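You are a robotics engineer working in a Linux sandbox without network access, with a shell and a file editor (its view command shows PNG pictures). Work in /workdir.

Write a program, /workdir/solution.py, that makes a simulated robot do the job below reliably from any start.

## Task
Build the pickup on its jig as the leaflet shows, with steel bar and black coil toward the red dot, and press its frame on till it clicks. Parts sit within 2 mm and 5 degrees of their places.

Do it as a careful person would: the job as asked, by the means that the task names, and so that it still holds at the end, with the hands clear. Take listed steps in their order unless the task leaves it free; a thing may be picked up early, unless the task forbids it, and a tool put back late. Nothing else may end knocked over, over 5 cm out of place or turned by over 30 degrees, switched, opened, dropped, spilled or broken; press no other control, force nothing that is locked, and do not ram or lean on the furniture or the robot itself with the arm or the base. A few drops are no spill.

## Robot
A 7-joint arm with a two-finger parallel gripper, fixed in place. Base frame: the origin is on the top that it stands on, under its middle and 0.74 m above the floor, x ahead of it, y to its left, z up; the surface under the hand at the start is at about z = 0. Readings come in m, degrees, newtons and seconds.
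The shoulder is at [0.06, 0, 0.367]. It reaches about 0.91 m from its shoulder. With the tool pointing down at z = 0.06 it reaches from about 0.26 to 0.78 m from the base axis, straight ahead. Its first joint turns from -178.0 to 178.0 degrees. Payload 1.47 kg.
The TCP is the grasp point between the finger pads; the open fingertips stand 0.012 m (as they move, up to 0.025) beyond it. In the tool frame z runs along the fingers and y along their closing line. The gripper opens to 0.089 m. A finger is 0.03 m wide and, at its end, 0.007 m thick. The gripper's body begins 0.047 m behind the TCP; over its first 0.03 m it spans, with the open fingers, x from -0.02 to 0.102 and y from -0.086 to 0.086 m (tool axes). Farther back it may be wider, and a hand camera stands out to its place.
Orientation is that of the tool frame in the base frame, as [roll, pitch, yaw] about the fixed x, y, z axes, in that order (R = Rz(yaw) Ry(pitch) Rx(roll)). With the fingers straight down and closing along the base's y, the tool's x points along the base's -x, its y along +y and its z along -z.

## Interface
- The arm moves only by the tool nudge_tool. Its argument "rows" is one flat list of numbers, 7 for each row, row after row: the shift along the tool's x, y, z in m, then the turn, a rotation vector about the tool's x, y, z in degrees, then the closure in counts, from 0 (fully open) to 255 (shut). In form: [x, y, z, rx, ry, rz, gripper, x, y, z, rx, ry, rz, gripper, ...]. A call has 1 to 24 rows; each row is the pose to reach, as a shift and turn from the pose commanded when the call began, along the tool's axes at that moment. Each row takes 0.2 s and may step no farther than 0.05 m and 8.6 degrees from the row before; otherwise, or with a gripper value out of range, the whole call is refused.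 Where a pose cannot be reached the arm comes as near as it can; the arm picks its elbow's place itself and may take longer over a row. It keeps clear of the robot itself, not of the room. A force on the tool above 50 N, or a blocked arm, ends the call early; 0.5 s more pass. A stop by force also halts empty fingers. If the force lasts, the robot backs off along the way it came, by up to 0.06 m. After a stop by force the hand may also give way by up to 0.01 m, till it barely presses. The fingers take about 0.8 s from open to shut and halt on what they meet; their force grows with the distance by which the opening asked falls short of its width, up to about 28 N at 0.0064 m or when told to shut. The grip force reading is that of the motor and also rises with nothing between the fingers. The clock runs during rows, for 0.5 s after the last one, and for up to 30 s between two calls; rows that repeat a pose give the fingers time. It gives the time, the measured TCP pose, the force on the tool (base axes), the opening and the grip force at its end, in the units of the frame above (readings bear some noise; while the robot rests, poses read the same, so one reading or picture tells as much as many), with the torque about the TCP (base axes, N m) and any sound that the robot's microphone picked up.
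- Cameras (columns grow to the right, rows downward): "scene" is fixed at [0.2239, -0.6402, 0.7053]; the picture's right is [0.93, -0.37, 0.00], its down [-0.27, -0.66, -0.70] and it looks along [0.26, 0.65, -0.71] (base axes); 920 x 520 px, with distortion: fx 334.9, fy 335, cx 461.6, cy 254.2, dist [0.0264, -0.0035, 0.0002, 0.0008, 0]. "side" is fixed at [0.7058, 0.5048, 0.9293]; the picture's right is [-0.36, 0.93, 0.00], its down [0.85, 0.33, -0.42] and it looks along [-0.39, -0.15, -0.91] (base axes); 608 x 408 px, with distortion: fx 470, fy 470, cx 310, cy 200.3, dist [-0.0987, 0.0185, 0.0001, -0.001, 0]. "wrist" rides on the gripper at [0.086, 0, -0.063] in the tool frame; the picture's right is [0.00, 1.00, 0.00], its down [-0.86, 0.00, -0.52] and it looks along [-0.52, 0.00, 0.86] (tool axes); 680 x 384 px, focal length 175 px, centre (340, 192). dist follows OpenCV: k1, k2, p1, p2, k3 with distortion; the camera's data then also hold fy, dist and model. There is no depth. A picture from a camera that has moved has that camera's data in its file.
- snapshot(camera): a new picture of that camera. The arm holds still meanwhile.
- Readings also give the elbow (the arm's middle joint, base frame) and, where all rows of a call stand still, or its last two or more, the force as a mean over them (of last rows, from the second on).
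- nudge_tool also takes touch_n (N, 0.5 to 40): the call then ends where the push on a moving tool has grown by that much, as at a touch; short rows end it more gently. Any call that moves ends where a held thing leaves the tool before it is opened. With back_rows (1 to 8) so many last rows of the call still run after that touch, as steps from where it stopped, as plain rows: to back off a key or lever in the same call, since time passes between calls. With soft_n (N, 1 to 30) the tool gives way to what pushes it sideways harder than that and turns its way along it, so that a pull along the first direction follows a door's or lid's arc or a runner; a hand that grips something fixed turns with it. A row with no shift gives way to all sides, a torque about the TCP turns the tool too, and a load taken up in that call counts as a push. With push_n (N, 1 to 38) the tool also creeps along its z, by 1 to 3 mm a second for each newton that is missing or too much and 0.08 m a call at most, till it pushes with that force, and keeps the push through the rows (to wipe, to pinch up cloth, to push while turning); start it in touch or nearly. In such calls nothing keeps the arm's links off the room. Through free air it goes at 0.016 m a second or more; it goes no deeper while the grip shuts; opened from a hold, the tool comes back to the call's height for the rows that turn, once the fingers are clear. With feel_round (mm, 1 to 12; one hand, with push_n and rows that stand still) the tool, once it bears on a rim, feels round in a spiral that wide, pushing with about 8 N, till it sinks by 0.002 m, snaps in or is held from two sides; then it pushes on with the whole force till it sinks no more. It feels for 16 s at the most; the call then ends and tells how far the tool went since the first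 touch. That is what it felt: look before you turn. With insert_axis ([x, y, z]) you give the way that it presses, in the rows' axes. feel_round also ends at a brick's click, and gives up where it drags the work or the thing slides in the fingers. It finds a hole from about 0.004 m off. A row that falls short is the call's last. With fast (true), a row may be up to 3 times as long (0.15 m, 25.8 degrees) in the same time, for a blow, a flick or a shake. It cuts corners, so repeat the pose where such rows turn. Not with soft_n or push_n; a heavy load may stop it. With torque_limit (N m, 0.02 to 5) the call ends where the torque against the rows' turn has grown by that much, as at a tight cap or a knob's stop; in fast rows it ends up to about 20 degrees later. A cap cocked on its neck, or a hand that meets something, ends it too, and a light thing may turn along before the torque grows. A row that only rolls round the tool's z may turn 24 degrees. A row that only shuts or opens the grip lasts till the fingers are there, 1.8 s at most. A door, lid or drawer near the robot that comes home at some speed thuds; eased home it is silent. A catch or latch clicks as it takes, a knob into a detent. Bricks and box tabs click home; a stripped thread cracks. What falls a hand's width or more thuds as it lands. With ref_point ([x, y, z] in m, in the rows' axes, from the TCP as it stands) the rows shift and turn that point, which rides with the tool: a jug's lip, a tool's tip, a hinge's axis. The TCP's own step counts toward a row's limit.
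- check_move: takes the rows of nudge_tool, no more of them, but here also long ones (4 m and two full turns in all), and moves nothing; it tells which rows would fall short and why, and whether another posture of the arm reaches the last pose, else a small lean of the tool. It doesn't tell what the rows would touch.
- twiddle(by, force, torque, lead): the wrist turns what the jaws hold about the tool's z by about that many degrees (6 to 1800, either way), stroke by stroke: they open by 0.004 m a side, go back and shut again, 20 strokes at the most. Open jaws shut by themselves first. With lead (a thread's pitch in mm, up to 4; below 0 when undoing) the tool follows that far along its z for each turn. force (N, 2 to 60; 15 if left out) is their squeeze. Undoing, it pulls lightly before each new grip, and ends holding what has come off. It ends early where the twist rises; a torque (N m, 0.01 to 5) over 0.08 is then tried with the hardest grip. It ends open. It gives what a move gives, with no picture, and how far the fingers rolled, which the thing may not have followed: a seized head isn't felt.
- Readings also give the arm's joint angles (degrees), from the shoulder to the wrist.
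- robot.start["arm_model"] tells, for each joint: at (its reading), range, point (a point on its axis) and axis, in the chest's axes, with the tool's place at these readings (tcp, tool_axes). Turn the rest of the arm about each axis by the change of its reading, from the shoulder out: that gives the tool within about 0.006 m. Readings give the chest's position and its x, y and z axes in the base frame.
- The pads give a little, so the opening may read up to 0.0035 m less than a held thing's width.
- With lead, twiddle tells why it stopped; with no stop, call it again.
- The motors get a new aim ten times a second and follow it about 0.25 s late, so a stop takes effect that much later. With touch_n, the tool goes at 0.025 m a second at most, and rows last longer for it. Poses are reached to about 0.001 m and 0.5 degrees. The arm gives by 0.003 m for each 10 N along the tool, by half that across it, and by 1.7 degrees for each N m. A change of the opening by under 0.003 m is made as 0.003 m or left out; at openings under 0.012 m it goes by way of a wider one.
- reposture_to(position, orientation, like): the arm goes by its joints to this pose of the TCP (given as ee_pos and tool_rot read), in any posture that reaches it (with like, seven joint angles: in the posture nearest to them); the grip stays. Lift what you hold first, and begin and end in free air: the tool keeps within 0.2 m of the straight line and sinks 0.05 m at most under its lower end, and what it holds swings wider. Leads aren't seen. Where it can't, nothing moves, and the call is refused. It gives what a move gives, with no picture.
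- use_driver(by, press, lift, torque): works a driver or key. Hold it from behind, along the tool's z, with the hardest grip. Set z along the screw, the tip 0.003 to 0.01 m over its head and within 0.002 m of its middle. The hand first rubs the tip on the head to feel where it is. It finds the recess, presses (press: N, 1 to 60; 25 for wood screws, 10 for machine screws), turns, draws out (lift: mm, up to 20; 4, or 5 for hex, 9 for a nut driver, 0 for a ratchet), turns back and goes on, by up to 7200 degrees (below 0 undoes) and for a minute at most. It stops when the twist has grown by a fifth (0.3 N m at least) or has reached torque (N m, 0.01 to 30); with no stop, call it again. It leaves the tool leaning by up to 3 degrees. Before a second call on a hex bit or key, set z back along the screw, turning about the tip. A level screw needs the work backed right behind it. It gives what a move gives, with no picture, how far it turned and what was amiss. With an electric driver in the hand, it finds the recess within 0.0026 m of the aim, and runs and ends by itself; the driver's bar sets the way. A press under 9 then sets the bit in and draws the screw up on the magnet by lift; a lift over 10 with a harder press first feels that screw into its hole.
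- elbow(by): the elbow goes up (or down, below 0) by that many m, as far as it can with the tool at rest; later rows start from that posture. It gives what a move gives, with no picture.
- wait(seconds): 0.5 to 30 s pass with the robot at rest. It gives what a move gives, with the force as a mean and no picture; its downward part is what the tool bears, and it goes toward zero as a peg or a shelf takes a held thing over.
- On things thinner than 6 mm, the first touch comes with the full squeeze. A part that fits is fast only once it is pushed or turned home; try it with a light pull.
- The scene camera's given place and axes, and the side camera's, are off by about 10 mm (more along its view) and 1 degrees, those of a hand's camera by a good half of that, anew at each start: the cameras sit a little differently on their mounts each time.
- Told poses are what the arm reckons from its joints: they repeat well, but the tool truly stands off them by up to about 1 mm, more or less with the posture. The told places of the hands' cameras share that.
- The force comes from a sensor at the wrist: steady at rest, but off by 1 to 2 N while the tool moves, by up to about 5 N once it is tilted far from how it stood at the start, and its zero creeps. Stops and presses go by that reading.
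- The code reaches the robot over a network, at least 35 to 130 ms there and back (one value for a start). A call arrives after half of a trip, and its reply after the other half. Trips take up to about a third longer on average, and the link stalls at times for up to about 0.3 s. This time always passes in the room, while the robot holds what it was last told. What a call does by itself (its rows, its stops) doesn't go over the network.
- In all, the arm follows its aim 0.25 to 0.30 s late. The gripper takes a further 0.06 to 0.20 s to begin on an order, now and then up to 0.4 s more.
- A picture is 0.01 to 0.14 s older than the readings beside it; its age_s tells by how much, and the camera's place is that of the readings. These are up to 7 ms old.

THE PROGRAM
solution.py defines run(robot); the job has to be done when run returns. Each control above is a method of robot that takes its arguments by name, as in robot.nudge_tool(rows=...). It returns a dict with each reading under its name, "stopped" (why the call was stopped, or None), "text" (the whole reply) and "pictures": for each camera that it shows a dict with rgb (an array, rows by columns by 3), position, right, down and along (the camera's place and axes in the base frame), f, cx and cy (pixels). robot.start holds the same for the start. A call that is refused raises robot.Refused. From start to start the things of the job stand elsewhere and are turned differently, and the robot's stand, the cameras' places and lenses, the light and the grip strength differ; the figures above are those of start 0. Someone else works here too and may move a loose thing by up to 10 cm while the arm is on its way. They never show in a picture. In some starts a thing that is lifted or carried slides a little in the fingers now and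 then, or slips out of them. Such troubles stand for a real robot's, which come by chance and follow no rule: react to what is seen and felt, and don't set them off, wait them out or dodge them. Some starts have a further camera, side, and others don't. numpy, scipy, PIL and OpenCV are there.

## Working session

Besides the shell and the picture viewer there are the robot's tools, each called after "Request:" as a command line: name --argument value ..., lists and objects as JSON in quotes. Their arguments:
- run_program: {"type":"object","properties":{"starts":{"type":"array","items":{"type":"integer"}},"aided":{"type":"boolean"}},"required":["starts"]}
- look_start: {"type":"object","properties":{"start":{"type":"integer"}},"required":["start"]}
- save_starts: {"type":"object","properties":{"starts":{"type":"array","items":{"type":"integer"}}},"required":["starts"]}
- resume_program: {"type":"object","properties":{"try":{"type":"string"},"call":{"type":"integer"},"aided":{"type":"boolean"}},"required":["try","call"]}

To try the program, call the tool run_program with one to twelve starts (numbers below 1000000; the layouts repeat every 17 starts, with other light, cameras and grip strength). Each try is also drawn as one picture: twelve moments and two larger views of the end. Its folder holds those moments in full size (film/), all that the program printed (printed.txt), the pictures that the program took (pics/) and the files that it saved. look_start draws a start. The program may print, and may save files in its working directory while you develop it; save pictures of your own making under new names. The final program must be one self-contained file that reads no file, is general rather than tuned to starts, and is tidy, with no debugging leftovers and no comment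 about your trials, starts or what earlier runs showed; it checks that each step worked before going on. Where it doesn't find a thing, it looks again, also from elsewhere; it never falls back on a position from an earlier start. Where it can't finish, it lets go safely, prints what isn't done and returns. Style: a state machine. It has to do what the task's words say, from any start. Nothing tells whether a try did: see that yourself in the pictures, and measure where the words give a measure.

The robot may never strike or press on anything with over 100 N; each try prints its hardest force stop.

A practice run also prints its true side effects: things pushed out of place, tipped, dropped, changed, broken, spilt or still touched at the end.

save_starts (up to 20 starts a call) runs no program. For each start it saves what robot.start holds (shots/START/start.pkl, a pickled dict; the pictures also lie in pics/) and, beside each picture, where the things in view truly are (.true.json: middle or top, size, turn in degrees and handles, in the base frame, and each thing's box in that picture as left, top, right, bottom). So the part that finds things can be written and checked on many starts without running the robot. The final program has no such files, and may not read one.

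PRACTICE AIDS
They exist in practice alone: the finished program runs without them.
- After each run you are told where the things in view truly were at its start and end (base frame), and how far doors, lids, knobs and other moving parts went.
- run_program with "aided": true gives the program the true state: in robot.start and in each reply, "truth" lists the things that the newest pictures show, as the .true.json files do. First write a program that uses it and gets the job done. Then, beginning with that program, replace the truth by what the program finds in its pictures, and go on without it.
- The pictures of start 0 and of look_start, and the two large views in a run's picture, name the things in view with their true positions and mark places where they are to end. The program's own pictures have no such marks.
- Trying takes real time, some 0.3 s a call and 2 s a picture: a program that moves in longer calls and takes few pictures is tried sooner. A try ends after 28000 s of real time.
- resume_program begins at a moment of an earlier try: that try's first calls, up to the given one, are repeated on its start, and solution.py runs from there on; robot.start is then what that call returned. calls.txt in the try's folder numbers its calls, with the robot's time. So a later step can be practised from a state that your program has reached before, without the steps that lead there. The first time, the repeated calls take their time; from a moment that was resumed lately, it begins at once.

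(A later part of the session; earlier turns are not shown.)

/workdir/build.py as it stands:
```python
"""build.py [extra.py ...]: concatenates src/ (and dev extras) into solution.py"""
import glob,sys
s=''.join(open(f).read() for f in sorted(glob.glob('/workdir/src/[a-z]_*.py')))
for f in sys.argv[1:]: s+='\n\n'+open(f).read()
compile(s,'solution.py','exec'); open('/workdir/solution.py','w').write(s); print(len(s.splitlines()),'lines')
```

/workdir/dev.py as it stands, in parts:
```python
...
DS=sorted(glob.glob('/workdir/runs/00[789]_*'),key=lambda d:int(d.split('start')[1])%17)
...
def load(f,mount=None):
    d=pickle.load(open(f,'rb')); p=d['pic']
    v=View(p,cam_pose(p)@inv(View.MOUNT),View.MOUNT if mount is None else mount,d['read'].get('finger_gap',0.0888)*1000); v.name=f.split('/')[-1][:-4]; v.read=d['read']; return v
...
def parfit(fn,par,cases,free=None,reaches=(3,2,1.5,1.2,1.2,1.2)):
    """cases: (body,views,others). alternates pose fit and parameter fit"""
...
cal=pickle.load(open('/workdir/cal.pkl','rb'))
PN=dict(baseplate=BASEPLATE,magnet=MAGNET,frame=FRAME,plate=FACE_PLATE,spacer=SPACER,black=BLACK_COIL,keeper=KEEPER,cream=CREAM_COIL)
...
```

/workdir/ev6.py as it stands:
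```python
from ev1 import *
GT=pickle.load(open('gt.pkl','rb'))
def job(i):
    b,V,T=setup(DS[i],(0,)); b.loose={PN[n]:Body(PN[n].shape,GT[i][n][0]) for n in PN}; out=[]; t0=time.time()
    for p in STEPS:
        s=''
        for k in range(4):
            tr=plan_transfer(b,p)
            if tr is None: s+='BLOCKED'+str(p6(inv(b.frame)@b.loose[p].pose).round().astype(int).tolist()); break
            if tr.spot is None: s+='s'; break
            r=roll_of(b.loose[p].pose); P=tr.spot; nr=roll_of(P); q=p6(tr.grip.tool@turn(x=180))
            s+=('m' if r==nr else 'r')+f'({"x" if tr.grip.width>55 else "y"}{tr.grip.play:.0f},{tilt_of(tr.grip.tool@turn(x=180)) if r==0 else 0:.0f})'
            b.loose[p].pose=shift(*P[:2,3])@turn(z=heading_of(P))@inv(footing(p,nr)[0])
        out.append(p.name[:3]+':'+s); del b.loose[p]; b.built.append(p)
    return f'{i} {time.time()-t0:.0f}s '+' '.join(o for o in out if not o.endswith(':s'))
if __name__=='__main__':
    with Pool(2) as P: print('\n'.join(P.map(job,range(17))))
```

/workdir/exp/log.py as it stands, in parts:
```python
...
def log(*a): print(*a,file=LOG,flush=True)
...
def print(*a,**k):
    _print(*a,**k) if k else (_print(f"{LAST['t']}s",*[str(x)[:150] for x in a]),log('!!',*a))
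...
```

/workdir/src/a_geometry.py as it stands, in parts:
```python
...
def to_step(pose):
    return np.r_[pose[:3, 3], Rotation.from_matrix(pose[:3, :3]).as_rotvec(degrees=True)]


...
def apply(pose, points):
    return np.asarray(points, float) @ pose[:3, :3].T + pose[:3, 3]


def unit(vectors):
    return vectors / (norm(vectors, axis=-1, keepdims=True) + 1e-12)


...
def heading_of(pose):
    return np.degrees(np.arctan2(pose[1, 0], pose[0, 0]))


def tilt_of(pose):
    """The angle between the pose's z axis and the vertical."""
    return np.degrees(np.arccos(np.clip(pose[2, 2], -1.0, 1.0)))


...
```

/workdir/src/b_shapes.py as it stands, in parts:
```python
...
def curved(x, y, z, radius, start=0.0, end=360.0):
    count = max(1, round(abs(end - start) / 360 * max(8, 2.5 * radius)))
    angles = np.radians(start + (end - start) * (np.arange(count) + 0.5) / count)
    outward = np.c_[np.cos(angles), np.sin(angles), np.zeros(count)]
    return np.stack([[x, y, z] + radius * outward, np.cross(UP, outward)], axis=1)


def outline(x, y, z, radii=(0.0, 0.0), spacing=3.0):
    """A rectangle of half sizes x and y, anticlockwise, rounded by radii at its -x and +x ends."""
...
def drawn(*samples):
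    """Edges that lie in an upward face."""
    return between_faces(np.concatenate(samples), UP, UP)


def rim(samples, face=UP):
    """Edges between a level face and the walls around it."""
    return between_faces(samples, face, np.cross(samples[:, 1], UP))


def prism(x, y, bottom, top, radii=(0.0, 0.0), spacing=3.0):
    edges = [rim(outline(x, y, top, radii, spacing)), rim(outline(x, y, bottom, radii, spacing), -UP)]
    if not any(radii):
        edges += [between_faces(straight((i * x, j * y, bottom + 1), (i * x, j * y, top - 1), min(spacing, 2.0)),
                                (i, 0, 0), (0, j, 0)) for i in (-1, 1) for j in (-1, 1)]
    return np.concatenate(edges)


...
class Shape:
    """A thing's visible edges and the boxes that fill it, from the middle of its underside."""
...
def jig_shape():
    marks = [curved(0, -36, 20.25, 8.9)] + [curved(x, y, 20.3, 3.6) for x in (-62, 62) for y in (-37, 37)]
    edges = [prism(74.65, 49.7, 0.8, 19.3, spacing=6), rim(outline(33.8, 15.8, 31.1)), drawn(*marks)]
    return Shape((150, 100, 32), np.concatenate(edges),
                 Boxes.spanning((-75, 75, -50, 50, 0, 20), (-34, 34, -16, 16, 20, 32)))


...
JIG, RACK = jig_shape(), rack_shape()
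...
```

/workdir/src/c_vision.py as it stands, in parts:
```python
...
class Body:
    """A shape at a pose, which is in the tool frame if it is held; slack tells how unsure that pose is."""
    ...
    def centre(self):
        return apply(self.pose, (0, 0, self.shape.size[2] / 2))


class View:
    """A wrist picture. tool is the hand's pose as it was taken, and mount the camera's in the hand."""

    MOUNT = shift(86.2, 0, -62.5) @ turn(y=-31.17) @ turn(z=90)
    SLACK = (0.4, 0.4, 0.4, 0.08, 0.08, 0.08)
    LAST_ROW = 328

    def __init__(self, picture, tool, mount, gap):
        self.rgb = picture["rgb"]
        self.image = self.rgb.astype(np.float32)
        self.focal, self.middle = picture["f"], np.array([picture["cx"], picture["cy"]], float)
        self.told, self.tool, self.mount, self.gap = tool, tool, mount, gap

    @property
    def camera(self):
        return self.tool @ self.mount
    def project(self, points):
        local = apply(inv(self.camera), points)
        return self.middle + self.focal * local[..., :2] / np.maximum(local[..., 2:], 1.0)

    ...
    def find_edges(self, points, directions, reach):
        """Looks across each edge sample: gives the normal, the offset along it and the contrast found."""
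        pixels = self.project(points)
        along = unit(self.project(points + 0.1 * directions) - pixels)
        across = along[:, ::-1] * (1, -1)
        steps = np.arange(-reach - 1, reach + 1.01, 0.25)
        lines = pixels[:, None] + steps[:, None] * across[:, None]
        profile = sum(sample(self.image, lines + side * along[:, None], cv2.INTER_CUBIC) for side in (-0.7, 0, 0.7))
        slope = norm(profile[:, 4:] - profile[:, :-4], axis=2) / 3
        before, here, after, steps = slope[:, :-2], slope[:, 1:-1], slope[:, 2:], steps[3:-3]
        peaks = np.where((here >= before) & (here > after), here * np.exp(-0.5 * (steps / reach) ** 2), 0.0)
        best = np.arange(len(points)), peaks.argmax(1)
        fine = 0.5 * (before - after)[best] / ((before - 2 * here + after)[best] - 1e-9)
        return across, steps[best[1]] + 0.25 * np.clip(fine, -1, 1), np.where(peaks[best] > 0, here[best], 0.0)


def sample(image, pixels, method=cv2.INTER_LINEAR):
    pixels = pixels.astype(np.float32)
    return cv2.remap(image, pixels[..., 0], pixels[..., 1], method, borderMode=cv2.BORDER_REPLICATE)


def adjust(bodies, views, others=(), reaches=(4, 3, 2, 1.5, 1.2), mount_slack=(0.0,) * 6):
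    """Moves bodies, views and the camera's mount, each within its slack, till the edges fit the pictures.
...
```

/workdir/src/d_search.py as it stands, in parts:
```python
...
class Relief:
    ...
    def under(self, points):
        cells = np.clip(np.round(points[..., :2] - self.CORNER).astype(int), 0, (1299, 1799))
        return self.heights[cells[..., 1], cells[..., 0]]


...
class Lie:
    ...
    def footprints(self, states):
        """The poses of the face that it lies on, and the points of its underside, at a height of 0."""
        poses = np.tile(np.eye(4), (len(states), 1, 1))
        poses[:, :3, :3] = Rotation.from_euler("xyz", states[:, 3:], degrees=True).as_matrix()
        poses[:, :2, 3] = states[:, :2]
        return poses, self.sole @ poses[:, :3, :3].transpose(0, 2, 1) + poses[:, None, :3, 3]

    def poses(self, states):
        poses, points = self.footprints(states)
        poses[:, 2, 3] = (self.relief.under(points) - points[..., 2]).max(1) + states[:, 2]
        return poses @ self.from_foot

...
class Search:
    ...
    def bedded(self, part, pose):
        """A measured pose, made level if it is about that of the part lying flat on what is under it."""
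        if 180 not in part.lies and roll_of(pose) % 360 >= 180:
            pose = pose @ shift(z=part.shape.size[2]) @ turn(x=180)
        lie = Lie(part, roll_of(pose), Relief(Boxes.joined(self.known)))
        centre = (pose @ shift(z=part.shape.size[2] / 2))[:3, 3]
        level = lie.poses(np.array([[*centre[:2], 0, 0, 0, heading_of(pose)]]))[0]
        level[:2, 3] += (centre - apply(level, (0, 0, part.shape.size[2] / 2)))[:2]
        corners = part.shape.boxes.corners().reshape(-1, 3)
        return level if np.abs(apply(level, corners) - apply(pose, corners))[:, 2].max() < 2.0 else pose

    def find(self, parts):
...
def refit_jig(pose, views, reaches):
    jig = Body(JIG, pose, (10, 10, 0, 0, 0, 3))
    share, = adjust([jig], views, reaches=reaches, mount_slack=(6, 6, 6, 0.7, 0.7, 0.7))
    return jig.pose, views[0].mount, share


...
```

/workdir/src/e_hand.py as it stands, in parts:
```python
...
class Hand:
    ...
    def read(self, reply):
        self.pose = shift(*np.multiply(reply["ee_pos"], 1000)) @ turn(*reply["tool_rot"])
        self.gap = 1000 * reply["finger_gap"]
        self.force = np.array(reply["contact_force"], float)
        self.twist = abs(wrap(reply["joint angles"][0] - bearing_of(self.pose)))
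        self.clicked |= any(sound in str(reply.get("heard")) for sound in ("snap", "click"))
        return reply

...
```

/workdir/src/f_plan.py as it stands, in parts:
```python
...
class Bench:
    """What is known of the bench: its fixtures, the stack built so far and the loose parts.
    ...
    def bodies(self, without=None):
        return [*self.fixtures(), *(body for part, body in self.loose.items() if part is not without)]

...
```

View /workdir/v/a.png

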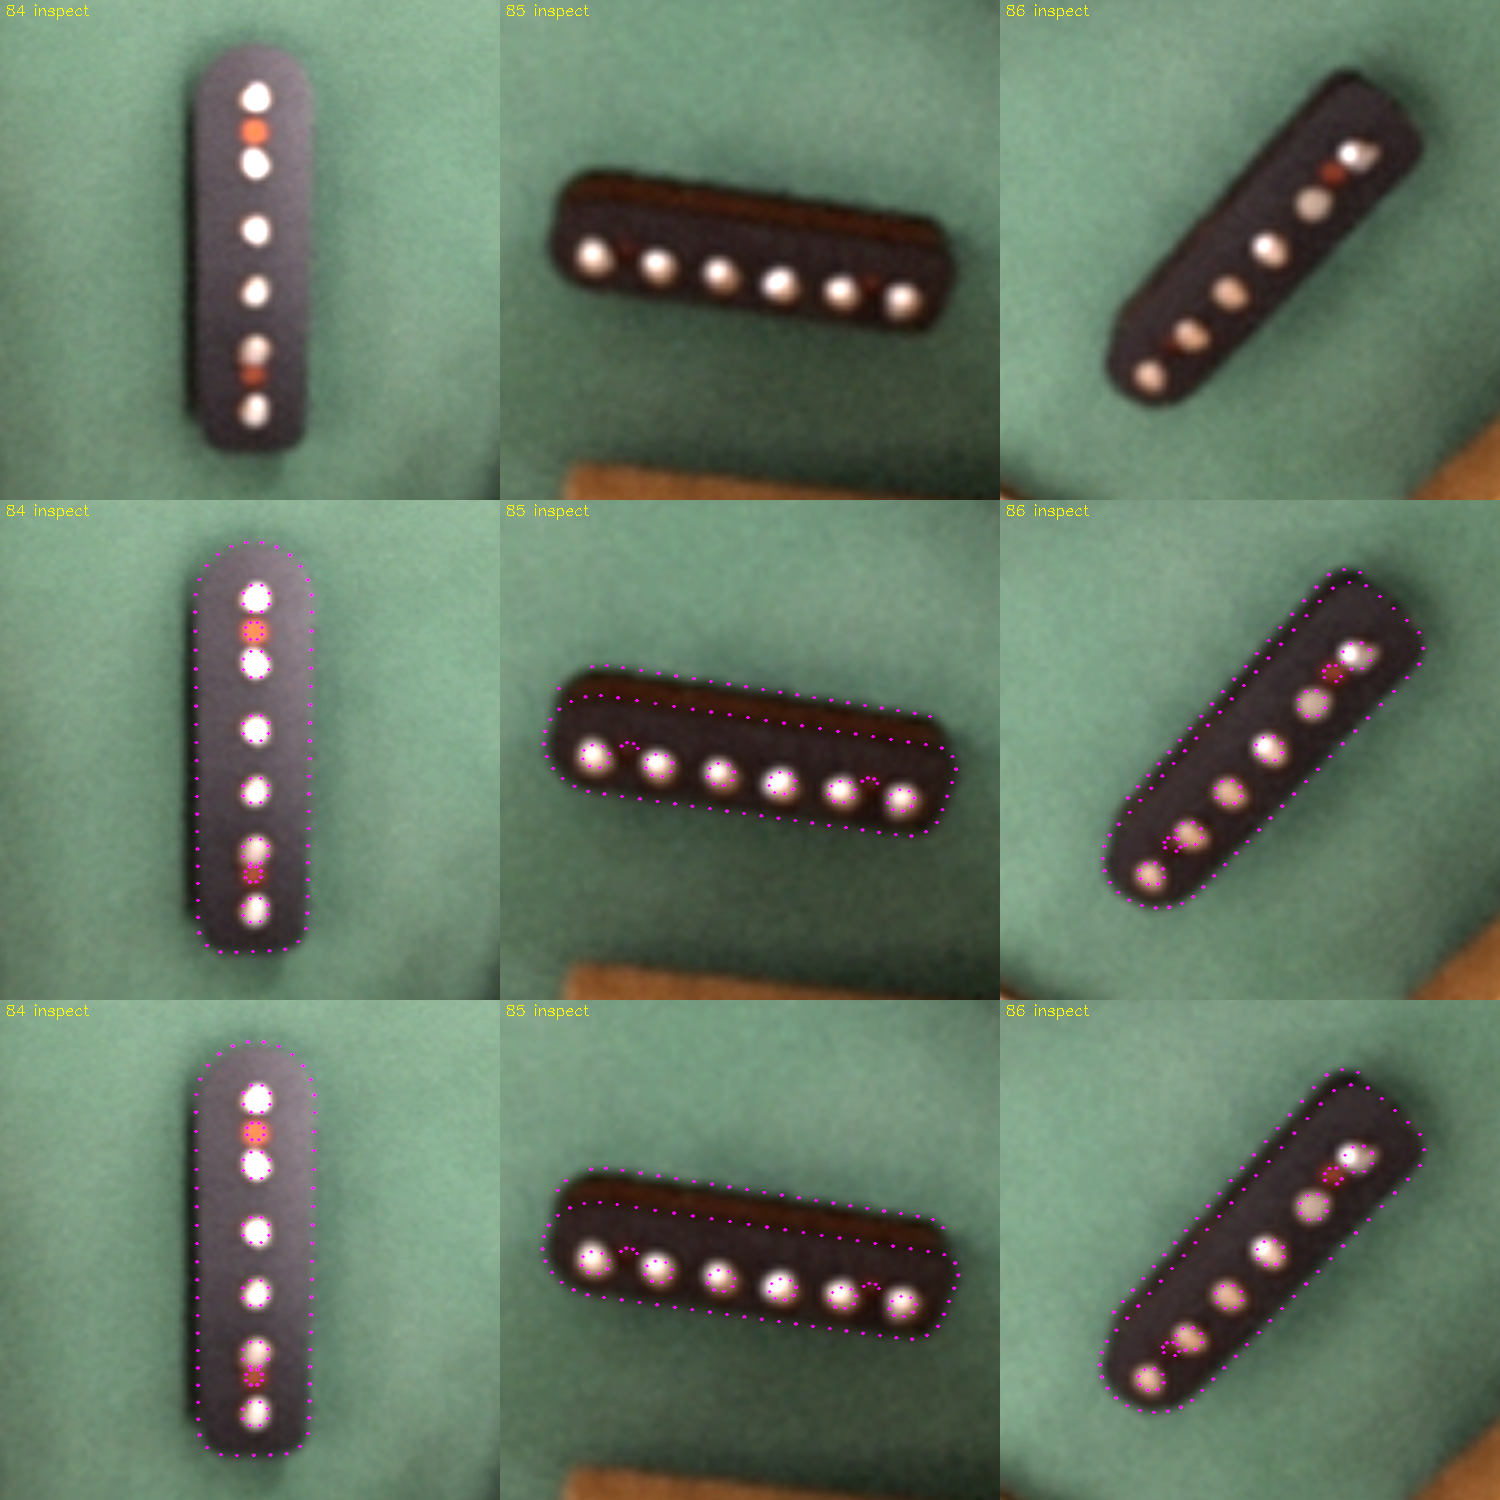

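```bash
cd /workdir && export OMP_NUM_THREADS=1; cat ev2.py; cat > t1.py <<'EOF'
from ev1 import *
GT=pickle.load(open('gt.pkl','rb'))
def mk(G):
  def find_edges(self, points, directions, reach):
        pixels = self.project(points)
        along = unit(self.project(points + 0.1 * directions) - pixels)
        across = along[:, ::-1] * (1, -1)
        steps = np.arange(-reach - 1, reach + 1.01, 0.25)
        lines = pixels[:, None] + steps[:, None] * across[:, None]
        profile = sum(sample(self.image, lines + side * along[:, None], cv2.INTER_CUBIC) for side in (-0.7, 0, 0.7))/3
        level=np.maximum(profile,1).mean(1,keepdims=True)+3
        profile=level/G*(np.maximum(profile,0)/level)**G
        slope = norm(profile[:, 4:] - profile[:, :-4], axis=2)
        before, here, after, steps = slope[:, :-2], slope[:, 1:-1], slope[:, 2:], steps[3:-3]
        peaks = np.where((here >= before) & (here > after), here * np.exp(-0.5 * (steps / reach) ** 2), 0.0)
        best = np.arange(len(points)), peaks.argmax(1)
        fine = 0.5 * (before - after)[best] / ((before - 2 * here + after)[best] - 1e-9)
        return across, steps[best[1]] + 0.25 * np.clip(fine, -1, 1), np.where(peaks[best] > 0, here[best], 0.0)
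  return find_edges
def job(a):
    i,G=a; View.find_edges=mk(G); d=DS[i]; J,M=cal[d]
    V=[load(f'{d}/{n}.pkl',M) for n in ['look0','jig0','jig1','jig2','jig3','jig4']+[f'survey{k}' for k in range(8)] if os.path.exists(f'{d}/{n}.pkl')]
    J,M2,sh=refit_jig(J,V,(3,2,1.5,1.2)); out={'jig':(to_step(inv(M)@M2)[2],0,sh)}; b=Bench(J)
    for n,p in PN.items():
        P=GT[i][n][0]
        if tilt_of(P)>.1 or not os.path.exists(f'{d}/{n}2.pkl'): continue
        W=[load(f'{d}/{n}{k}.pkl',M2) for k in range(3)]
        B=Body(p.shape,P,(2,2,2,6,4,4)); s,=adjust([B],W,b.bodies(),reaches=(3,2,1.5,1.2)); e=to_step(inv(P)@B.pose)
        if s>.4: out[n]=(e[2],e[3],s)
    return out
if __name__=='__main__':
  with Pool(2) as P:
    for G in (1,1.6,2.2):
        R=P.map(job,[(i,G) for i in range(17)]); print('gamma',G)
        for n in ['jig',*PN]:
            a=np.array([r[n] for r in R if n in r]); print('  ',n,len(a),'z %.2f+-%.2f roll sd %.1f share %.2f'%(a[:,0].mean(),a[:,0].std(),np.sqrt((a[:,1]**2).mean()),a[:,2].mean()))
EOF
python3 t1.py
```

```text
# survey + close-up inspection, as the program would; stores poses
from ev1 import *
def job(d):
    b,V,T=setup(d); J=b.frame; M=cal[d][1]; out={}; txt=[]
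    b.loose=Search(b,V,lambda P:(np.abs(apply(inv(J),P)[:,:2]-(0,-15))<(360,260)).all(1)).find(STEPS)
    for n,p in PN.items():
        t=T[NAMES[n]]; c0=np.multiply(t['centre'],1000); old=b.loose.pop(p,None) or print("MISSING",d,n) or Body(p.shape,pickle.load(open("gt.pkl","rb"))[DS.index(d)][n][0])
        CV=[load(f,M) for f in sorted(glob.glob(f'{d}/{n}[0-2].pkl')+glob.glob(f'{d}/bar[0-2].pkl'))]
        CV=[v for v in CV if norm(v.camera[:2,3]-c0[:2])<130 and norm(np.multiply(truth_of([v]).get(NAMES[n],t)['centre'],1000)-c0)<3][:3]
        CV=CV+sorted(V,key=lambda v:norm(v.camera[:2,3]-c0[:2]))[:3]
        S=Search(b,CV,lambda P:norm(P[:,:2]-old.centre[:2],axis=1)<55)
        m,body=S.examine(p,[old.pose]+[c.pose for _,c in S.candidates(p)[:2]]); raw=body.pose; body.pose=S.bedded(p,raw); b.loose[p]=body
        out[n]=(body.pose,m,0,len(CV),t); e=norm(body.centre[:2]-c0[:2]); dy=abs(wrap((heading_of(body.pose)-t['yaw'])*(1+p.reversible)))
        txt.append(f"{n[:3]} {m:.2f} {tilt_of(body.pose):.0f}/{t['tilt']}"+(' !!' if e>3.5 or dy>6 else ''))
    return out,' '.join(txt)
if __name__=='__main__':
    with Pool(2) as P: R=P.map(job,DS)
    pickle.dump([r[0] for r in R],open('gt.pkl','wb'))
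    for i,r in enumerate(R): print(i,r[1])
gamma 1
   jig 17 z 0.56+-0.15 roll sd 0.0 share 0.94
   baseplate 9 z 0.34+-0.30 roll sd 0.4 share 0.84
   magnet 11 z 0.22+-0.26 roll sd 2.5 share 0.89
   frame 13 z 0.31+-0.26 roll sd 0.2 share 0.95
   plate 17 z 0.05+-0.29 roll sd 0.2 share 0.90
   spacer 12 z 0.66+-0.24 roll sd 1.6 share 0.91
   black 9 z -0.80+-0.47 roll sd 1.6 share 0.85Traceback (most recent call last):
  File "/workdir/t1.py", line 36, in <module>
    a=np.array([r[n] for r in R if n in r]); print('  ',n,len(a),'z %.2f+-%.2f roll sd %.1f share %.2f'%(a[:,0].mean(),a[:,0].std(),np.sqrt((a[:,1]**2).mean()),a[:,2].mean()))
                                                                                                         ~^^^^^
IndexError: too many indices for array: array is 1-dimensional, but 2 were indexed
```

```bash
cd /workdir && export OMP_NUM_THREADS=1; sed -i "s/if tilt_of(P)>.1 or not os.path.exists(f'{d}\/{n}2.pkl'): continue/f=n if os.path.exists(f'{d}\/{n}2.pkl') else 'bar' if n=='keeper' else None\n        if tilt_of(P)>.1 or not f or not os.path.exists(f'{d}\/{f}2.pkl'): continue/; s/{d}\/{n}{k}.pkl',M2/{d}\/{f}{k}.pkl',M2/; s/for r in R if n in r\]); print/for r in R if n in r]); len(a) and print/" t1.py; python3 t1.py
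```

```text
gamma 1
   jig 17 z 0.56+-0.15 roll sd 0.0 share 0.94
   baseplate 9 z 0.34+-0.30 roll sd 0.4 share 0.84
   magnet 11 z 0.22+-0.26 roll sd 2.5 share 0.89
   frame 13 z 0.31+-0.26 roll sd 0.2 share 0.95
   plate 17 z 0.05+-0.29 roll sd 0.2 share 0.90
   spacer 12 z 0.66+-0.24 roll sd 1.6 share 0.91
   black 9 z -0.80+-0.47 roll sd 1.6 share 0.85
   keeper 14 z 0.14+-0.29 roll sd 3.3 share 0.89
   cream 11 z 0.70+-0.27 roll sd 0.9 share 0.96
gamma 1.6
   jig 17 z 0.19+-0.21 roll sd 0.0 share 0.94
   baseplate 9 z 0.41+-0.29 roll sd 0.5 share 0.83
   magnet 11 z 0.47+-0.24 roll sd 1.7 share 0.88
   frame 13 z 0.60+-0.20 roll sd 0.1 share 0.95
   plate 17 z 0.47+-0.27 roll sd 0.2 share 0.90
   spacer 12 z 0.53+-0.28 roll sd 1.1 share 0.92
   black 9 z -0.27+-0.40 roll sd 1.1 share 0.81
   keeper 14 z 0.15+-0.24 roll sd 1.5 share 0.92
   cream 11 z 0.57+-0.27 roll sd 0.8 share 0.96
gamma 2.2
   jig 17 z -0.10+-0.26 roll sd 0.0 share 0.93
   baseplate 9 z 0.43+-0.30 roll sd 0.6 share 0.81
   magnet 11 z 0.69+-0.28 roll sd 2.7 share 0.86
   frame 13 z 0.78+-0.16 roll sd 0.2 share 0.92
   plate 17 z 0.81+-0.26 roll sd 0.2 share 0.90
   spacer 12 z 0.34+-0.29 roll sd 1.2 share 0.89
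   black 9 z 0.21+-0.38 roll sd 1.1 share 0.75
   keeper 14 z 0.10+-0.26 roll sd 2.5 share 0.89
   cream 11 z 0.46+-0.29 roll sd 0.8 share 0.95
```

```bash
cd /workdir && export OMP_NUM_THREADS=1; python3 - <<'EOF'
s=open('src/c_vision.py').read()
s=s.replace('''        """Looks across each edge sample: gives the normal, the offset along it and the contrast found."""''','''        """Looks across each edge sample: gives the normal, the offset along it and the contrast found.

        The picture's gamma is undone, since with it blur would push edges toward their dark side.
        """''')
s=s.replace('''        profile = sum(sample(self.image, lines + side * along[:, None], cv2.INTER_CUBIC) for side in (-0.7, 0, 0.7))
        slope = norm(profile[:, 4:] - profile[:, :-4], axis=2) / 3
''','''        profile = sum(sample(self.image, lines + side * along[:, None], cv2.INTER_CUBIC) for side in (-0.7, 0, 0.7))
        profile = np.maximum(profile / 3, 0)
        level = profile.mean(1, keepdims=True) + 3
        profile = level / self.GAMMA * (profile / level) ** self.GAMMA
        slope = norm(profile[:, 4:] - profile[:, :-4], axis=2)
''').replace("    LAST_ROW = 328\n","    LAST_ROW = 328\n    GAMMA = 1.7\n")
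open('src/c_vision.py','w').write(s)
EOF
cat > t2.py <<'EOF'
from ev1 import *
import dev
GT=pickle.load(open('gt.pkl','rb'))
def jf(hx=74.65,hy=49.7,zt=19.3,zb=.8,bx=33.8,by=15.8,bz=31.1,r=8.9,zd=20.25,rs=3.6):
    marks = [curved(0, -36, zd, r)] + [curved(x, y, zd, rs) for x in (-62, 62) for y in (-37, 37)]
    edges = [prism(hx, hy, zb, zt, spacing=6), rim(outline(bx, by, bz)), drawn(*marks)]
    return Shape((150, 100, 32), np.concatenate(edges),JIG.boxes)
par=dict(hx=74.65,hy=49.7,zt=19.3,zb=.8,bx=33.8,by=15.8,bz=31.1,r=8.9,zd=20.25,rs=3.6)
S=[]
for d in DS[::2]:
    J,M=cal[d]; S.append((Body(JIG,J,(3,3,0,0,0,1)),[load(f'{d}/{n}.pkl',M) for n in ['look0','jig0','jig1','jig2','jig3','jig4']+[f'survey{k}' for k in range(8)] if os.path.exists(f'{d}/{n}.pkl')],[]))
for it in range(8):
    for b,V,_ in S:
        b.shape=jf(**par); b.slack=(3,3,0,0,0,1); adjust([b],V,reaches=(1.5,1.2),mount_slack=(6,6,6,.7,.7,.7)); b.slack=(0,)*6
    par=parfit(jf,par,S,[k for k in par if k!='zd'],reaches=(1.2,))
    print(np.mean([to_step(inv(cal[d][1])@V[0].mount)[2] for d,(b,V,_) in zip(DS[::2],S)]))
EOF
python3 t2.py
```

```text
{'hx': 74.67, 'hy': 49.69, 'zt': 19.32, 'zb': 0.95, 'bx': 33.77, 'by': 15.72, 'bz': 31.09, 'r': 8.91, 'rs': 3.61} mad 0.138
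0.04417267037420282
{'hx': 74.67, 'hy': 49.69, 'zt': 19.33, 'zb': 1.04, 'bx': 33.75, 'by': 15.67, 'bz': 31.09, 'r': 8.91, 'rs': 3.62} mad 0.133
0.06116479660433546
{'hx': 74.68, 'hy': 49.68, 'zt': 19.33, 'zb': 1.1, 'bx': 33.75, 'by': 15.64, 'bz': 31.09, 'r': 8.91, 'rs': 3.62} mad 0.131
0.07704155567011305
{'hx': 74.67, 'hy': 49.67, 'zt': 19.34, 'zb': 1.13, 'bx': 33.74, 'by': 15.62, 'bz': 31.09, 'r': 8.91, 'rs': 3.62} mad 0.132
0.09055685325012064
{'hx': 74.67, 'hy': 49.67, 'zt': 19.34, 'zb': 1.15, 'bx': 33.74, 'by': 15.61, 'bz': 31.09, 'r': 8.91, 'rs': 3.62} mad 0.132
0.10287711392077863
{'hx': 74.67, 'hy': 49.67, 'zt': 19.34, 'zb': 1.16, 'bx': 33.74, 'by': 15.6, 'bz': 31.09, 'r': 8.91, 'rs': 3.62} mad 0.132
0.1148930957320652
{'hx': 74.67, 'hy': 49.66, 'zt': 19.34, 'zb': 1.16, 'bx': 33.74, 'by': 15.6, 'bz': 31.09, 'r': 8.91, 'rs': 3.62} mad 0.132
0.12582283618307916
{'hx': 74.66, 'hy': 49.66, 'zt': 19.34, 'zb': 1.17, 'bx': 33.73, 'by': 15.59, 'bz': 31.09, 'r': 8.91, 'rs': 3.62} mad 0.132
0.13513172632556486
```

```bash
cd /workdir && export OMP_NUM_THREADS=1; python3 - <<'EOF'
s=open('src/b_shapes.py').read()
s=s.replace("curved(0, -36, 20.25, 8.9)] + [curved(x, y, 20.3, 3.6)","curved(0, -36, 20, 8.9)] + [curved(x, y, 20, 3.6)")
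s=s.replace("prism(74.65, 49.7, 0.8, 19.3, spacing=6), rim(outline(33.8, 15.8, 31.1))","prism(74.65, 49.65, 0.9, 19.1, spacing=6), rim(outline(33.75, 15.6, 30.85))")
open('src/b_shapes.py','w').write(s)
s=open('src/d_search.py').read()
s=s.replace('''        level = lie.poses(np.array([[*centre[:2], 0, 0, 0, heading_of(pose)]]))[0]
''','''        state = np.array([[*centre[:2], 0, 0, 0, heading_of(pose)]])
        level = lie.poses(state)[0]
''').replace('''        return level if np.abs(apply(level, corners) - apply(pose, corners))[:, 2].max() < 2.0 else pose
''','''        doubt = 4.0 if np.ptp(lie.relief.under(lie.footprints(state)[1])) < 1 else 2.2
        return level if np.abs(apply(level, corners) - apply(pose, corners))[:, 2].max() < doubt else pose
''')
open('src/d_search.py','w').write(s)
EOF
cp gt.pkl bak/gt_old.pkl; python3 ev2.py; python3 ev6.py; python3 build.py exp/log.py
```

```text
0 bas 0.77 0/0 mag 0.78 0/0 fra 0.50 0/0 pla 0.65 0/0 spa 0.82 0/0 bla 0.73 30/31 kee 0.61 0/0 cre 0.68 0/0
1 bas 0.80 0/0 mag 0.55 0/0 fra 0.42 0/0 pla 0.56 0/0 spa 0.57 25/25 bla 0.74 0/0 kee 0.76 0/0 cre 0.71 0/0
2 bas 0.84 0/0 mag 0.78 0/0 fra 0.59 22/22 pla 0.60 0/0 spa 0.67 0/0 bla 0.66 20/24 kee 0.71 0/0 cre 0.79 0/0
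3 bas 0.81 0/0 mag 0.59 0/0 fra 0.71 0/0 pla 0.56 0/0 spa 0.85 0/0 bla 0.68 1/0 kee 0.78 0/0 cre 0.77 0/0
4 bas 0.75 0/0 mag 0.62 0/0 fra 0.83 0/0 pla 0.61 0/0 spa 0.80 0/0 bla 0.78 0/0 kee 0.44 90/90 cre 0.48 18/19
5 bas 0.64 9/9 mag 0.47 23/23 fra 0.74 0/0 pla 0.60 0/0 spa 0.78 0/0 bla 0.63 0/0 kee 0.52 86/90 cre 0.66 0/0
6 bas 0.65 9/9 mag 0.52 22/23 fra 0.79 0/0 pla 0.55 0/0 spa 0.77 0/0 bla 0.83 0/0 kee 0.53 0/0 cre 0.74 0/0
7 bas 0.62 0/0 mag 0.48 0/0 fra 0.76 0/0 pla 0.59 0/0 spa 0.73 0/0 bla 0.70 18/22 kee 0.81 0/0 cre 0.72 6/6
8 bas 0.81 0/0 mag 0.73 0/0 fra 0.72 0/0 pla 0.59 0/0 spa 0.61 24/23 bla 0.84 0/0 kee 0.67 0/0 cre 0.81 0/0
9 bas 0.63 5/4 mag 0.66 0/0 fra 0.76 0/0 pla 0.58 0/0 spa 0.69 0/0 bla 0.74 0/0 kee 0.76 0/0 cre 0.77 0/0
10 bas 0.67 10/10 mag 0.54 11/11 fra 0.66 0/0 pla 0.52 0/0 spa 0.81 0/0 bla 0.82 0/0 kee 0.70 0/0 cre 0.68 1/0
11 bas 0.71 0/0 mag 0.63 0/0 fra 0.67 0/0 pla 0.64 0/0 spa 0.81 0/0 bla 0.78 0/0 kee 0.73 0/0 cre 0.75 0/0
12 bas 0.69 0/0 mag 0.72 0/0 fra 0.36 0/0 pla 0.53 0/0 spa 0.74 0/0 bla 0.78 17/17 kee 0.68 0/0 cre 0.76 0/0
13 bas 0.83 0/0 mag 0.63 0/0 fra 0.74 4/5 pla 0.60 0/0 spa 0.71 0/0 bla 0.59 90/90 kee 0.39 21/17 cre 0.85 0/0
14 bas 0.78 0/0 mag 0.63 0/0 fra 0.80 0/0 pla 0.57 0/0 spa 0.65 40/41 bla 0.49 90/90 kee 0.69 0/0 cre 0.74 19/19
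15 bas 0.83 0/0 mag 0.65 90/90 fra 0.65 4/4 pla 0.62 0/0 spa 0.78 0/0 bla 0.74 1/0 kee 0.74 0/0 cre 0.61 0/0
16 bas 0.68 12/11 mag 0.70 0/0 fra 0.62 0/0 pla 0.59 0/0 spa 0.75 0/0 bla 0.86 0/0 kee 0.83 0/0 cre 0.74 10/10
0 1s cre:m(y4,0)s bla:m(y4,38)s
1 1s bas:m(y4,12)s mag:m(x4,0)s spa:m(y4,0)s bla:m(y4,0)s fra:m(x4,0)s
2 1s ste:m(y4,0)s bla:m(y4,0)s fra:m(y4,0)s
3 1s cre:m(y4,0)s bla:m(y4,0)s
4 1s ste:r(x4,0)s cre:m(y4,36)s
5 1s bas:m(y4,0)s mag:m(y4,0)s ste:r(x2,0)s
6 1s bas:m(y4,0)s mag:m(y4,0)s spa:m(y4,0)s cre:m(y4,0)s bla:m(y4,0)s
7 1s mag:m(x4,0)s spa:m(y4,0)s cre:m(y4,0)s bla:m(y4,0)s
8 1s spa:m(y4,0)s cre:m(y4,0)s bla:m(y4,0)s
9 0s bas:m(x4,0)s cre:m(y4,0)s
10 1s bas:m(x4,0)s mag:m(y4,27)s spa:m(y4,0)s ste:m(y4,12)s cre:m(y4,0)s
11 0s bla:m(y4,0)s
12 1s ste:m(y4,0)s cre:m(y4,0)s bla:m(y4,0)s fra:m(y4,12)s
13 1s ste:m(y4,0)s bla:r(x4,0)s fra:m(y4,0)s
14 1s spa:m(y4,38)s cre:m(y4,0)s bla:r(x4,0)s
15 2s mag:m(y4,0)r(x4,0)s cre:m(y4,0)s bla:m(y4,0)s fra:m(y4,0)s
16 0s bas:m(x4,0)s cre:m(y4,0)s
1660 lines/workdir/ev6.py:11: UserWarning: Gimbal lock detected. Setting third angle to zero since it is not possible to uniquely determine all angles.
  r=roll_of(b.loose[p].pose); P=tr.spot; nr=roll_of(P); q=p6(tr.grip.tool@turn(x=180))
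/workdir/ev6.py:11: UserWarning: Gimbal lock detected. Setting third angle to zero since it is not possible to uniquely determine all angles.
  r=roll_of(b.loose[p].pose); P=tr.spot; nr=roll_of(P); q=p6(tr.grip.tool@turn(x=180))
```

Request:
run_program --starts '[41,35,36,38]'

```text
start 41: the program ran to its end; ended at 1172 s after 866 calls; force stops 0; side effects: none; picture: runs/022_start41/film.png
truly, at the start (base frame, m): brass baseplate middle [0.362, -0.114, 0.014], turned -172.0 degrees; bar magnet middle [0.607, 0.008, 0.003], turned 89.0 degrees; steel keeper bar middle [0.511, 0.236, 0.003], turned 10.0 degrees; maple spacer middle [0.747, 0.154, 0.003], turned 127.0 degrees; black coil middle [0.609, 0.199, 0.01], turned 92.0 degrees; cream coil middle [0.402, 0.192, 0.009], turned 172.0 degrees; walnut face plate middle [0.67, 0.007, 0.018], turned 0.0 degrees; nickel pickup frame middle [0.5, -0.082, 0.012], turned 155.0 degrees
truly, at the end (base frame, m): brass baseplate middle [0.5, 0.098, 0.039], turned 180.0 degrees; bar magnet middle [0.501, 0.098, 0.039], turned -180.0 degrees; steel keeper bar middle [0.501, 0.088, 0.039], turned 180.0 degrees; maple spacer middle [0.501, 0.107, 0.038], turned 180.0 degrees; black coil middle [0.501, 0.088, 0.049], turned 0.0 degrees; cream coil middle [0.501, 0.107, 0.047], turned 0.0 degrees; walnut face plate middle [0.501, 0.098, 0.054], turned -1.0 degrees; nickel pickup frame middle [0.5, 0.098, 0.046], turned 179.0 degrees; leaflet middle [0.468, 0.39, 0.133], turned 2.0 degrees
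594.4s Setback in 'align': stopped in row 7: the held thing left the tool; the commanded pose is now the measured one
solution.py:1620: UserWarning: Gimbal lock detected. Setting third angle to zero since it is not possible to uniquely determine all angles.
  if after: after(r,*a,**k)
1169.7s The pickup is built and its frame has clicked.
views 114 real 713 cpu 37

start 35: the program ran to its end; ended at 1267 s after 898 calls; force stops 0; side effects: none; picture: runs/022_start35/film.png
truly, at the start (base frame, m): brass baseplate middle [0.262, -0.056, 0.014], turned -145.0 degrees; bar magnet middle [0.254, 0.126, 0.003], turned -100.0 degrees; steel keeper bar middle [0.31, 0.163, 0.003], turned -179.0 degrees; maple spacer middle [0.549, 0.181, 0.018], turned 130.0 degrees; black coil middle [0.59, 0.026, 0.007], turned 109.0 degrees; cream coil middle [0.366, -0.003, 0.006], turned 110.0 degrees; walnut face plate middle [0.52, 0.007, 0.018], turned 0.0 degrees; nickel pickup frame middle [0.191, 0.175, 0.028], turned -55.0 degrees; leaflet middle [0.3, 0.367, 0.133], turned -7.0 degrees; copper wire spool middle [0.74, 0.384, 0.052], turned 0.0 degrees
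truly, at the end (base frame, m): brass baseplate middle [0.35, 0.097, 0.039], turned -180.0 degrees; bar magnet middle [0.351, 0.097, 0.039], turned -180.0 degrees; steel keeper bar middle [0.351, 0.087, 0.039], turned 0.0 degrees; maple spacer middle [0.351, 0.107, 0.039], turned -180.0 degrees; black coil middle [0.351, 0.087, 0.049], turned 0.0 degrees; cream coil middle [0.351, 0.107, 0.047], turned 0.0 degrees; walnut face plate middle [0.52, 0.007, 0.018], turned 0.0 degrees; nickel pickup frame middle [0.191, 0.175, 0.028], turned -55.0 degrees; leaflet middle [0.3, 0.367, 0.133], turned -7.0 degrees
678.8s Setback in 'align': the black coil has slid too far in the fingers
808.2s Setback in 'align': the black coil has slid too far in the fingers
943.2s Setback in 'align': the black coil has slid too far in the fingers
1085.5s Setback in 'align': the black coil has slid too far in the fingers
1264.6s Setback in 'inspect': the black coil isn't where it was
1264.6s Not done: the black coil isn't in its seat; the face plate isn't in its seat; the frame isn't in its seat; the frame hasn't clicked.
views 143 real 755 cpu 45

start 36: the program ran to its end; ended at 827 s after 633 calls; force stops 0; side effects: none; picture: runs/022_start36/film.png
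truly, at the start (base frame, m): brass baseplate middle [0.495, -0.053, 0.014], turned -2.0 degrees; bar magnet middle [0.585, -0.055, 0.003], turned -11.0 degrees; steel keeper bar middle [0.414, 0.022, 0.003], turned -130.0 degrees; maple spacer middle [0.718, 0.074, 0.003], turned -86.0 degrees; black coil middle [0.58, 0.151, 0.018], turned 104.0 degrees; cream coil middle [0.324, 0.263, 0.006], turned 2.0 degrees; walnut face plate middle [0.62, 0.007, 0.018], turned 0.0 degrees; nickel pickup frame middle [0.316, 0.147, 0.025], turned 119.0 degrees; leaflet middle [0.496, 0.397, 0.133], turned -2.0 degrees
truly, at the end (base frame, m): brass baseplate middle [0.45, 0.098, 0.039], turned 0.0 degrees; bar magnet middle [0.451, 0.098, 0.039], turned 0.0 degrees; maple spacer middle [0.45, 0.107, 0.038], turned 0.0 degrees; black coil middle [0.451, 0.088, 0.049], turned 0.0 degrees; cream coil middle [0.451, 0.107, 0.047], turned 0.0 degrees; walnut face plate middle [0.45, 0.098, 0.054], turned 0.0 degrees; nickel pickup frame middle [0.45, 0.098, 0.046], turned 0.0 degrees; leaflet middle [0.496, 0.397, 0.133], turned -2.0 degrees
825.1s The pickup is built and its frame has clicked.
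views 83 real 537 cpu 25

start 38: the program ran to its end; ended at 1047 s after 794 calls; force stops 0; side effects: none; picture: runs/022_start38/film.png
truly, at the start (base frame, m): brass baseplate middle [0.431, 0.214, 0.014], turned 159.0 degrees; bar magnet middle [0.333, 0.176, 0.003], turned 164.0 degrees; steel keeper bar middle [0.236, 0.084, 0.01], turned 82.0 degrees; maple spacer middle [0.659, 0.087, 0.003], turned 64.0 degrees; black coil middle [0.334, -0.047, 0.007], turned 114.0 degrees; cream coil middle [0.241, 0.003, 0.018], turned -58.0 degrees; walnut face plate middle [0.57, 0.007, 0.018], turned 0.0 degrees; nickel pickup frame middle [0.462, -0.037, 0.012], turned 109.0 degrees; leaflet middle [0.386, 0.384, 0.133], turned -4.0 degrees
truly, at the end (base frame, m): brass baseplate middle [0.4, 0.098, 0.039], turned -180.0 degrees; bar magnet middle [0.401, 0.097, 0.039], turned 180.0 degrees; steel keeper bar middle [0.4, 0.088, 0.039], turned 0.0 degrees; maple spacer middle [0.401, 0.107, 0.038], turned -179.0 degrees; black coil middle [0.401, 0.088, 0.049], turned 0.0 degrees; cream coil middle [0.401, 0.107, 0.047], turned 1.0 degrees; walnut face plate middle [0.401, 0.097, 0.054], turned 1.0 degrees; nickel pickup frame middle [0.4, 0.098, 0.046], turned -179.0 degrees; leaflet middle [0.386, 0.384, 0.133], turned -4.0 degrees
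solution.py:1620: UserWarning: Gimbal lock detected. Setting third angle to zero since it is not possible to uniquely determine all angles.
  if after: after(r,*a,**k)
701.4s Setback in 'inspect': the black coil isn't where it was
1044.8s The pickup is built and its frame has clicked.
views 108 real 661 cpu 34
```

```bash
cd /workdir
mkdir -p bak/c5a && cp src/*.py bak/c5a/; cut -c1-200 runs/022_start35/log.txt | sed -n '/inspect black coil/,$p' | head -120
```

```text
[576.7s c411 v60] inspect black coil q [ 21   6   9 159  -3  15 113]
   examine 0.5 [239.2 -71.1  -0.9   2.3   0.1 109.1]
   plan (array([ 100., -210.,    0.,   -0.,    0.,   -0.]), 18.4, 4.5, array([  0. ,   0. ,  32.4, 180. ,   0. ,   0. ]), 'tilt', 0)
[595.9s c424 v63] take black coil q [ -39   45   45  113  -48   42 -125]
   share [67]
   gap 18.0 [0.  0.4 0.6]
[621.2s c444 v64] relay black coil q [-30  45  33 111 -41  36 -79]
   stop stopped in row 13: the force on the tool changed by as much  [ 450.5 -115.1   31.9] [-0.6  0.   0.9]
[633.6s c450 v64] inspect black coil q [-33  23  14 141 -18  18  -4]
   examine 0.68 [ 100.9 -211.4   -0.5    0.6    0.5    0.4]
   plan (True, 64, 4.0, array([  0. ,  -7.5,  22.3, 180. ,   0. , -90. ]), 'tilt', 0)
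[650.5s c462 v67] take black coil q [-26  20   8 141  -8  19  68]
   share [65]
   gap 63.6 [-0.2  0.1  0.6]
[673.7s c481 v68] align black coil q [-22  27   3 140  -7  13  78]
   in hand grid [-0.   1.9  0.   4.   0.   0. ]
   share [39 96 58] [-0.2  2.7 -1.4  2.3 -0.3 -0.2]
!! Setback in 'align': the black coil has slid too far in the fingers
[678.8s c485 v69] recover black coil q [  0   8  13 163  -9  10 112]
   stop stopped in row 12: the force on the tool changed by as much  [ 450.2 -121.5   22.9] [-0.1  0.4  0.9]
[693.5s c493 v69] survey black coil q [-25  11   8 142  -3  27  75]
   audit [91.]
   seated? cream coil True [-0.4  1.1  0.3  0.  -0.2  0.3]
   audit [73.]
   seated? steel bar True [-0.3  0.4 -0.5 -4.  -0.7 -0.2]
   found black coil:[100, -209, 0, 4, 0, 0] face plate:[169, -89, 16, 1, 0, 1] frame:[-159, 79, 17, 0, 0, -55]
[754.2s c539 v81] inspect black coil q [  28   14  -30  130   11   38 -100]
   examine 0.78 [ 100.5 -209.9   -0.7    2.     0.     0.1]
   plan (True, 64, 4.0, array([  0. ,  -7.5,  22.3, 180. ,   0. , -90. ]), 'tilt', 0)
[776.2s c551 v84] take black coil q [ 53  44 -64 138  68  42  96]
   share [74]
   gap 63.6 [-0.7  0.5  1.5]
[803.0s c571 v85] align black coil q [ 36  41 -46 134  65  31  27]
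   in hand grid [ 0.   1.9  0.   4.  -0.   0. ]
   share [33 96 62] [-0.1  2.6 -1.3  2.6 -0.1 -0. ]
!! Setback in 'align': the black coil has slid too far in the fingers
[808.2s c575 v86] recover black coil q [ 87  20 -59 158  58  21  63]
   stop stopped in row 13: the force on the tool changed by as much  [ 448.9 -121.7   22.9] [-0.5  0.   0.9]
[822.9s c583 v86] survey black coil q [ 52  28 -66 139  45  37  40]
   audit [90.]
   seated? cream coil True [-0.1  0.8  0.3 -0.3 -0.3  0.4]
   audit [72.]
   seated? steel bar True [ 0.1  0.2 -0.1 -3.5 -0.3 -0.1]
   found black coil:[100, -210, 0, 2, 0, -1] face plate:[170, -89, 16, 0, 0, 1] frame:[-159, 79, 17, 0, 1, -56]
[885.6s c631 v98] inspect black coil q [104 -57 -97 125 -65  67 -48]
   examine 0.68 [  99.3 -209.8   -0.7    3.     0.2    0. ]
   plan (True, 64, 4.0, array([  0. ,  -7.5,  22.3, 180. ,   0. , -90. ]), 'tilt', 0)
[917.5s c649 v101] take black coil q [  6  21 -20 141  20  21  48]
   share [68]
   gap 63.6 [-0.4  0.2  0.9]
[937.8s c665 v102] align black coil q [  2  28 -15 139  29  15  51]
   in hand grid [ 0.   1.9  0.   4.  -0.   0. ]
   share [36 97 61] [-0.2  2.5 -1.2  2.6 -0.3 -0.5]
!! Setback in 'align': the black coil has slid too far in the fingers
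[943.2s c669 v103] recover black coil q [ 37   8 -17 162  17  10  92]
   stop stopped in row 13: the force on the tool changed by as much  [ 449.6 -121.5   22.5] [-0.7  0.2  0.9]
[958.1s c677 v103] survey black coil q [ 14  12 -29 142  12  28  64]
   audit [90.]
   seated? cream coil True [-0.4  1.   0.2 -0.2  0.   0.1]
   audit [84.]
   seated? steel bar True [-0.3  0.5 -0.5 -2.3 -0.3 -0.3]
   found black coil:[100, -209, 0, 2, 0, 0] face plate:[170, -90, 16, 2, 2, -1] frame:[-160, 79, 16, 0, 1, -55]
[1018.0s c722 v115] inspect black coil q [ 118  -25 -119  129  -33   43  -68]
   examine 0.68 [ 100.  -209.9   -0.7    2.6    0.2   -0.2]
   plan (True, 64, 4.0, array([  0. ,  -7.5,  22.3, 180. ,   0. , -90. ]), 'tilt', 0)
[1049.0s c740 v118] take black coil q [  6  21 -20 141  20  21  48]
   share [68]
   gap 63.6 [-0.7 -0.3  0.7]
[1066.2s c753 v119] align black coil q [  2  28 -15 139  29  15  51]
   in hand grid [ 0.  0.  0. -0. -0. -0.]
   share [60 97 50] [-0.3 -0.1  0.2  1.2  0.2 -0.3]
   stop stopped in row 4: the force on the tool changed by as much a [351.4  79.6  74.4] [-0.4  0.2  1.5]
   insert [ 0.9  0.2 10.5] [-0.4  0.2  1.5]
   in hand grid [-0.   1.9 -0.   4.   0.  -0. ]
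   share [46 97 51] [-0.1  4.3 -1.9  6.9  0.7  0.4]
!! Setback in 'align': the black coil has slid too far in the fingers
[1085.5s c771 v121] recover black coil q [ 41   9 -22 162  12  10  97]
   stop stopped in row 13: the force on the tool changed by as much  [ 450.1 -120.7   22.3] [-0.6 -0.1  0.9]
[1100.7s c779 v121] survey black coil q [ 14  12 -30 142  13  28  63]
   audit [91.]
   seated? cream coil True [-0.2  1.1  0.4 -0.5 -0.  -0.1]
   audit [70.]
   seated? steel bar True [-0.2  0.5 -0.5 -3.3 -0.8 -0.4]
   found black coil:[100, -209, 0, 2, 0, 0] face plate:[169, -90, 16, 0, 0, 0] frame:[-159, 78, 17, 1, 1, 125]
[1161.2s c823 v133] inspect black coil q [ 118  -26 -118  128  -34   44  -67]
   examine 0.7 [ 100.4 -209.1   -0.7    3.3    0.3    0. ]
   plan (True, 64, 4.0, array([  0. ,  -7.5,  22.3, 180. ,   0. , -90. ]), 'tilt', 0)
[1193.9s c841 v136] take black coil q [  6  21 -20 140  20  21  48]
   share [66]
   gap 63.6 [-0.5 -0.1  0.9]
[1219.7s c862 v137] align black coil q [  4  28 -16 139  28  15  52]
   in hand grid [ 0.  0.  0. -0.  0.  0.]
   share [53 98 57] [-0.2 -0.2  0.   0.4 -0.1 -0.3]
   stop stopped in row 10: the force on the tool changed by as much  [350.5  78.7  64. ] [-1.1  0.2  1.5]
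   insert [-0.1 -0.3  0.2] [-1.1  0.2  1.5]
[1243.0s c880 v138] check black coil q [ 43   3 -26 163   4  15 102]
   share [57 98]
[1248.0s c886 v140] inspect black coil q [ 48   5 -19 160   6  15 104]
   examine 0.16 [ 0.8 -9.4 41.2  0.8  0.4  0.1]
!! Setback in 'inspect': the black coil isn't where it was
[1264.6s c897 v143] finish black coil q [  36    2  -17  164    2   14 -143]
!! Not done: the black coil isn't in its seat; the face plate isn't in its seat; the frame isn't in its seat; the frame hasn't clicked.
```

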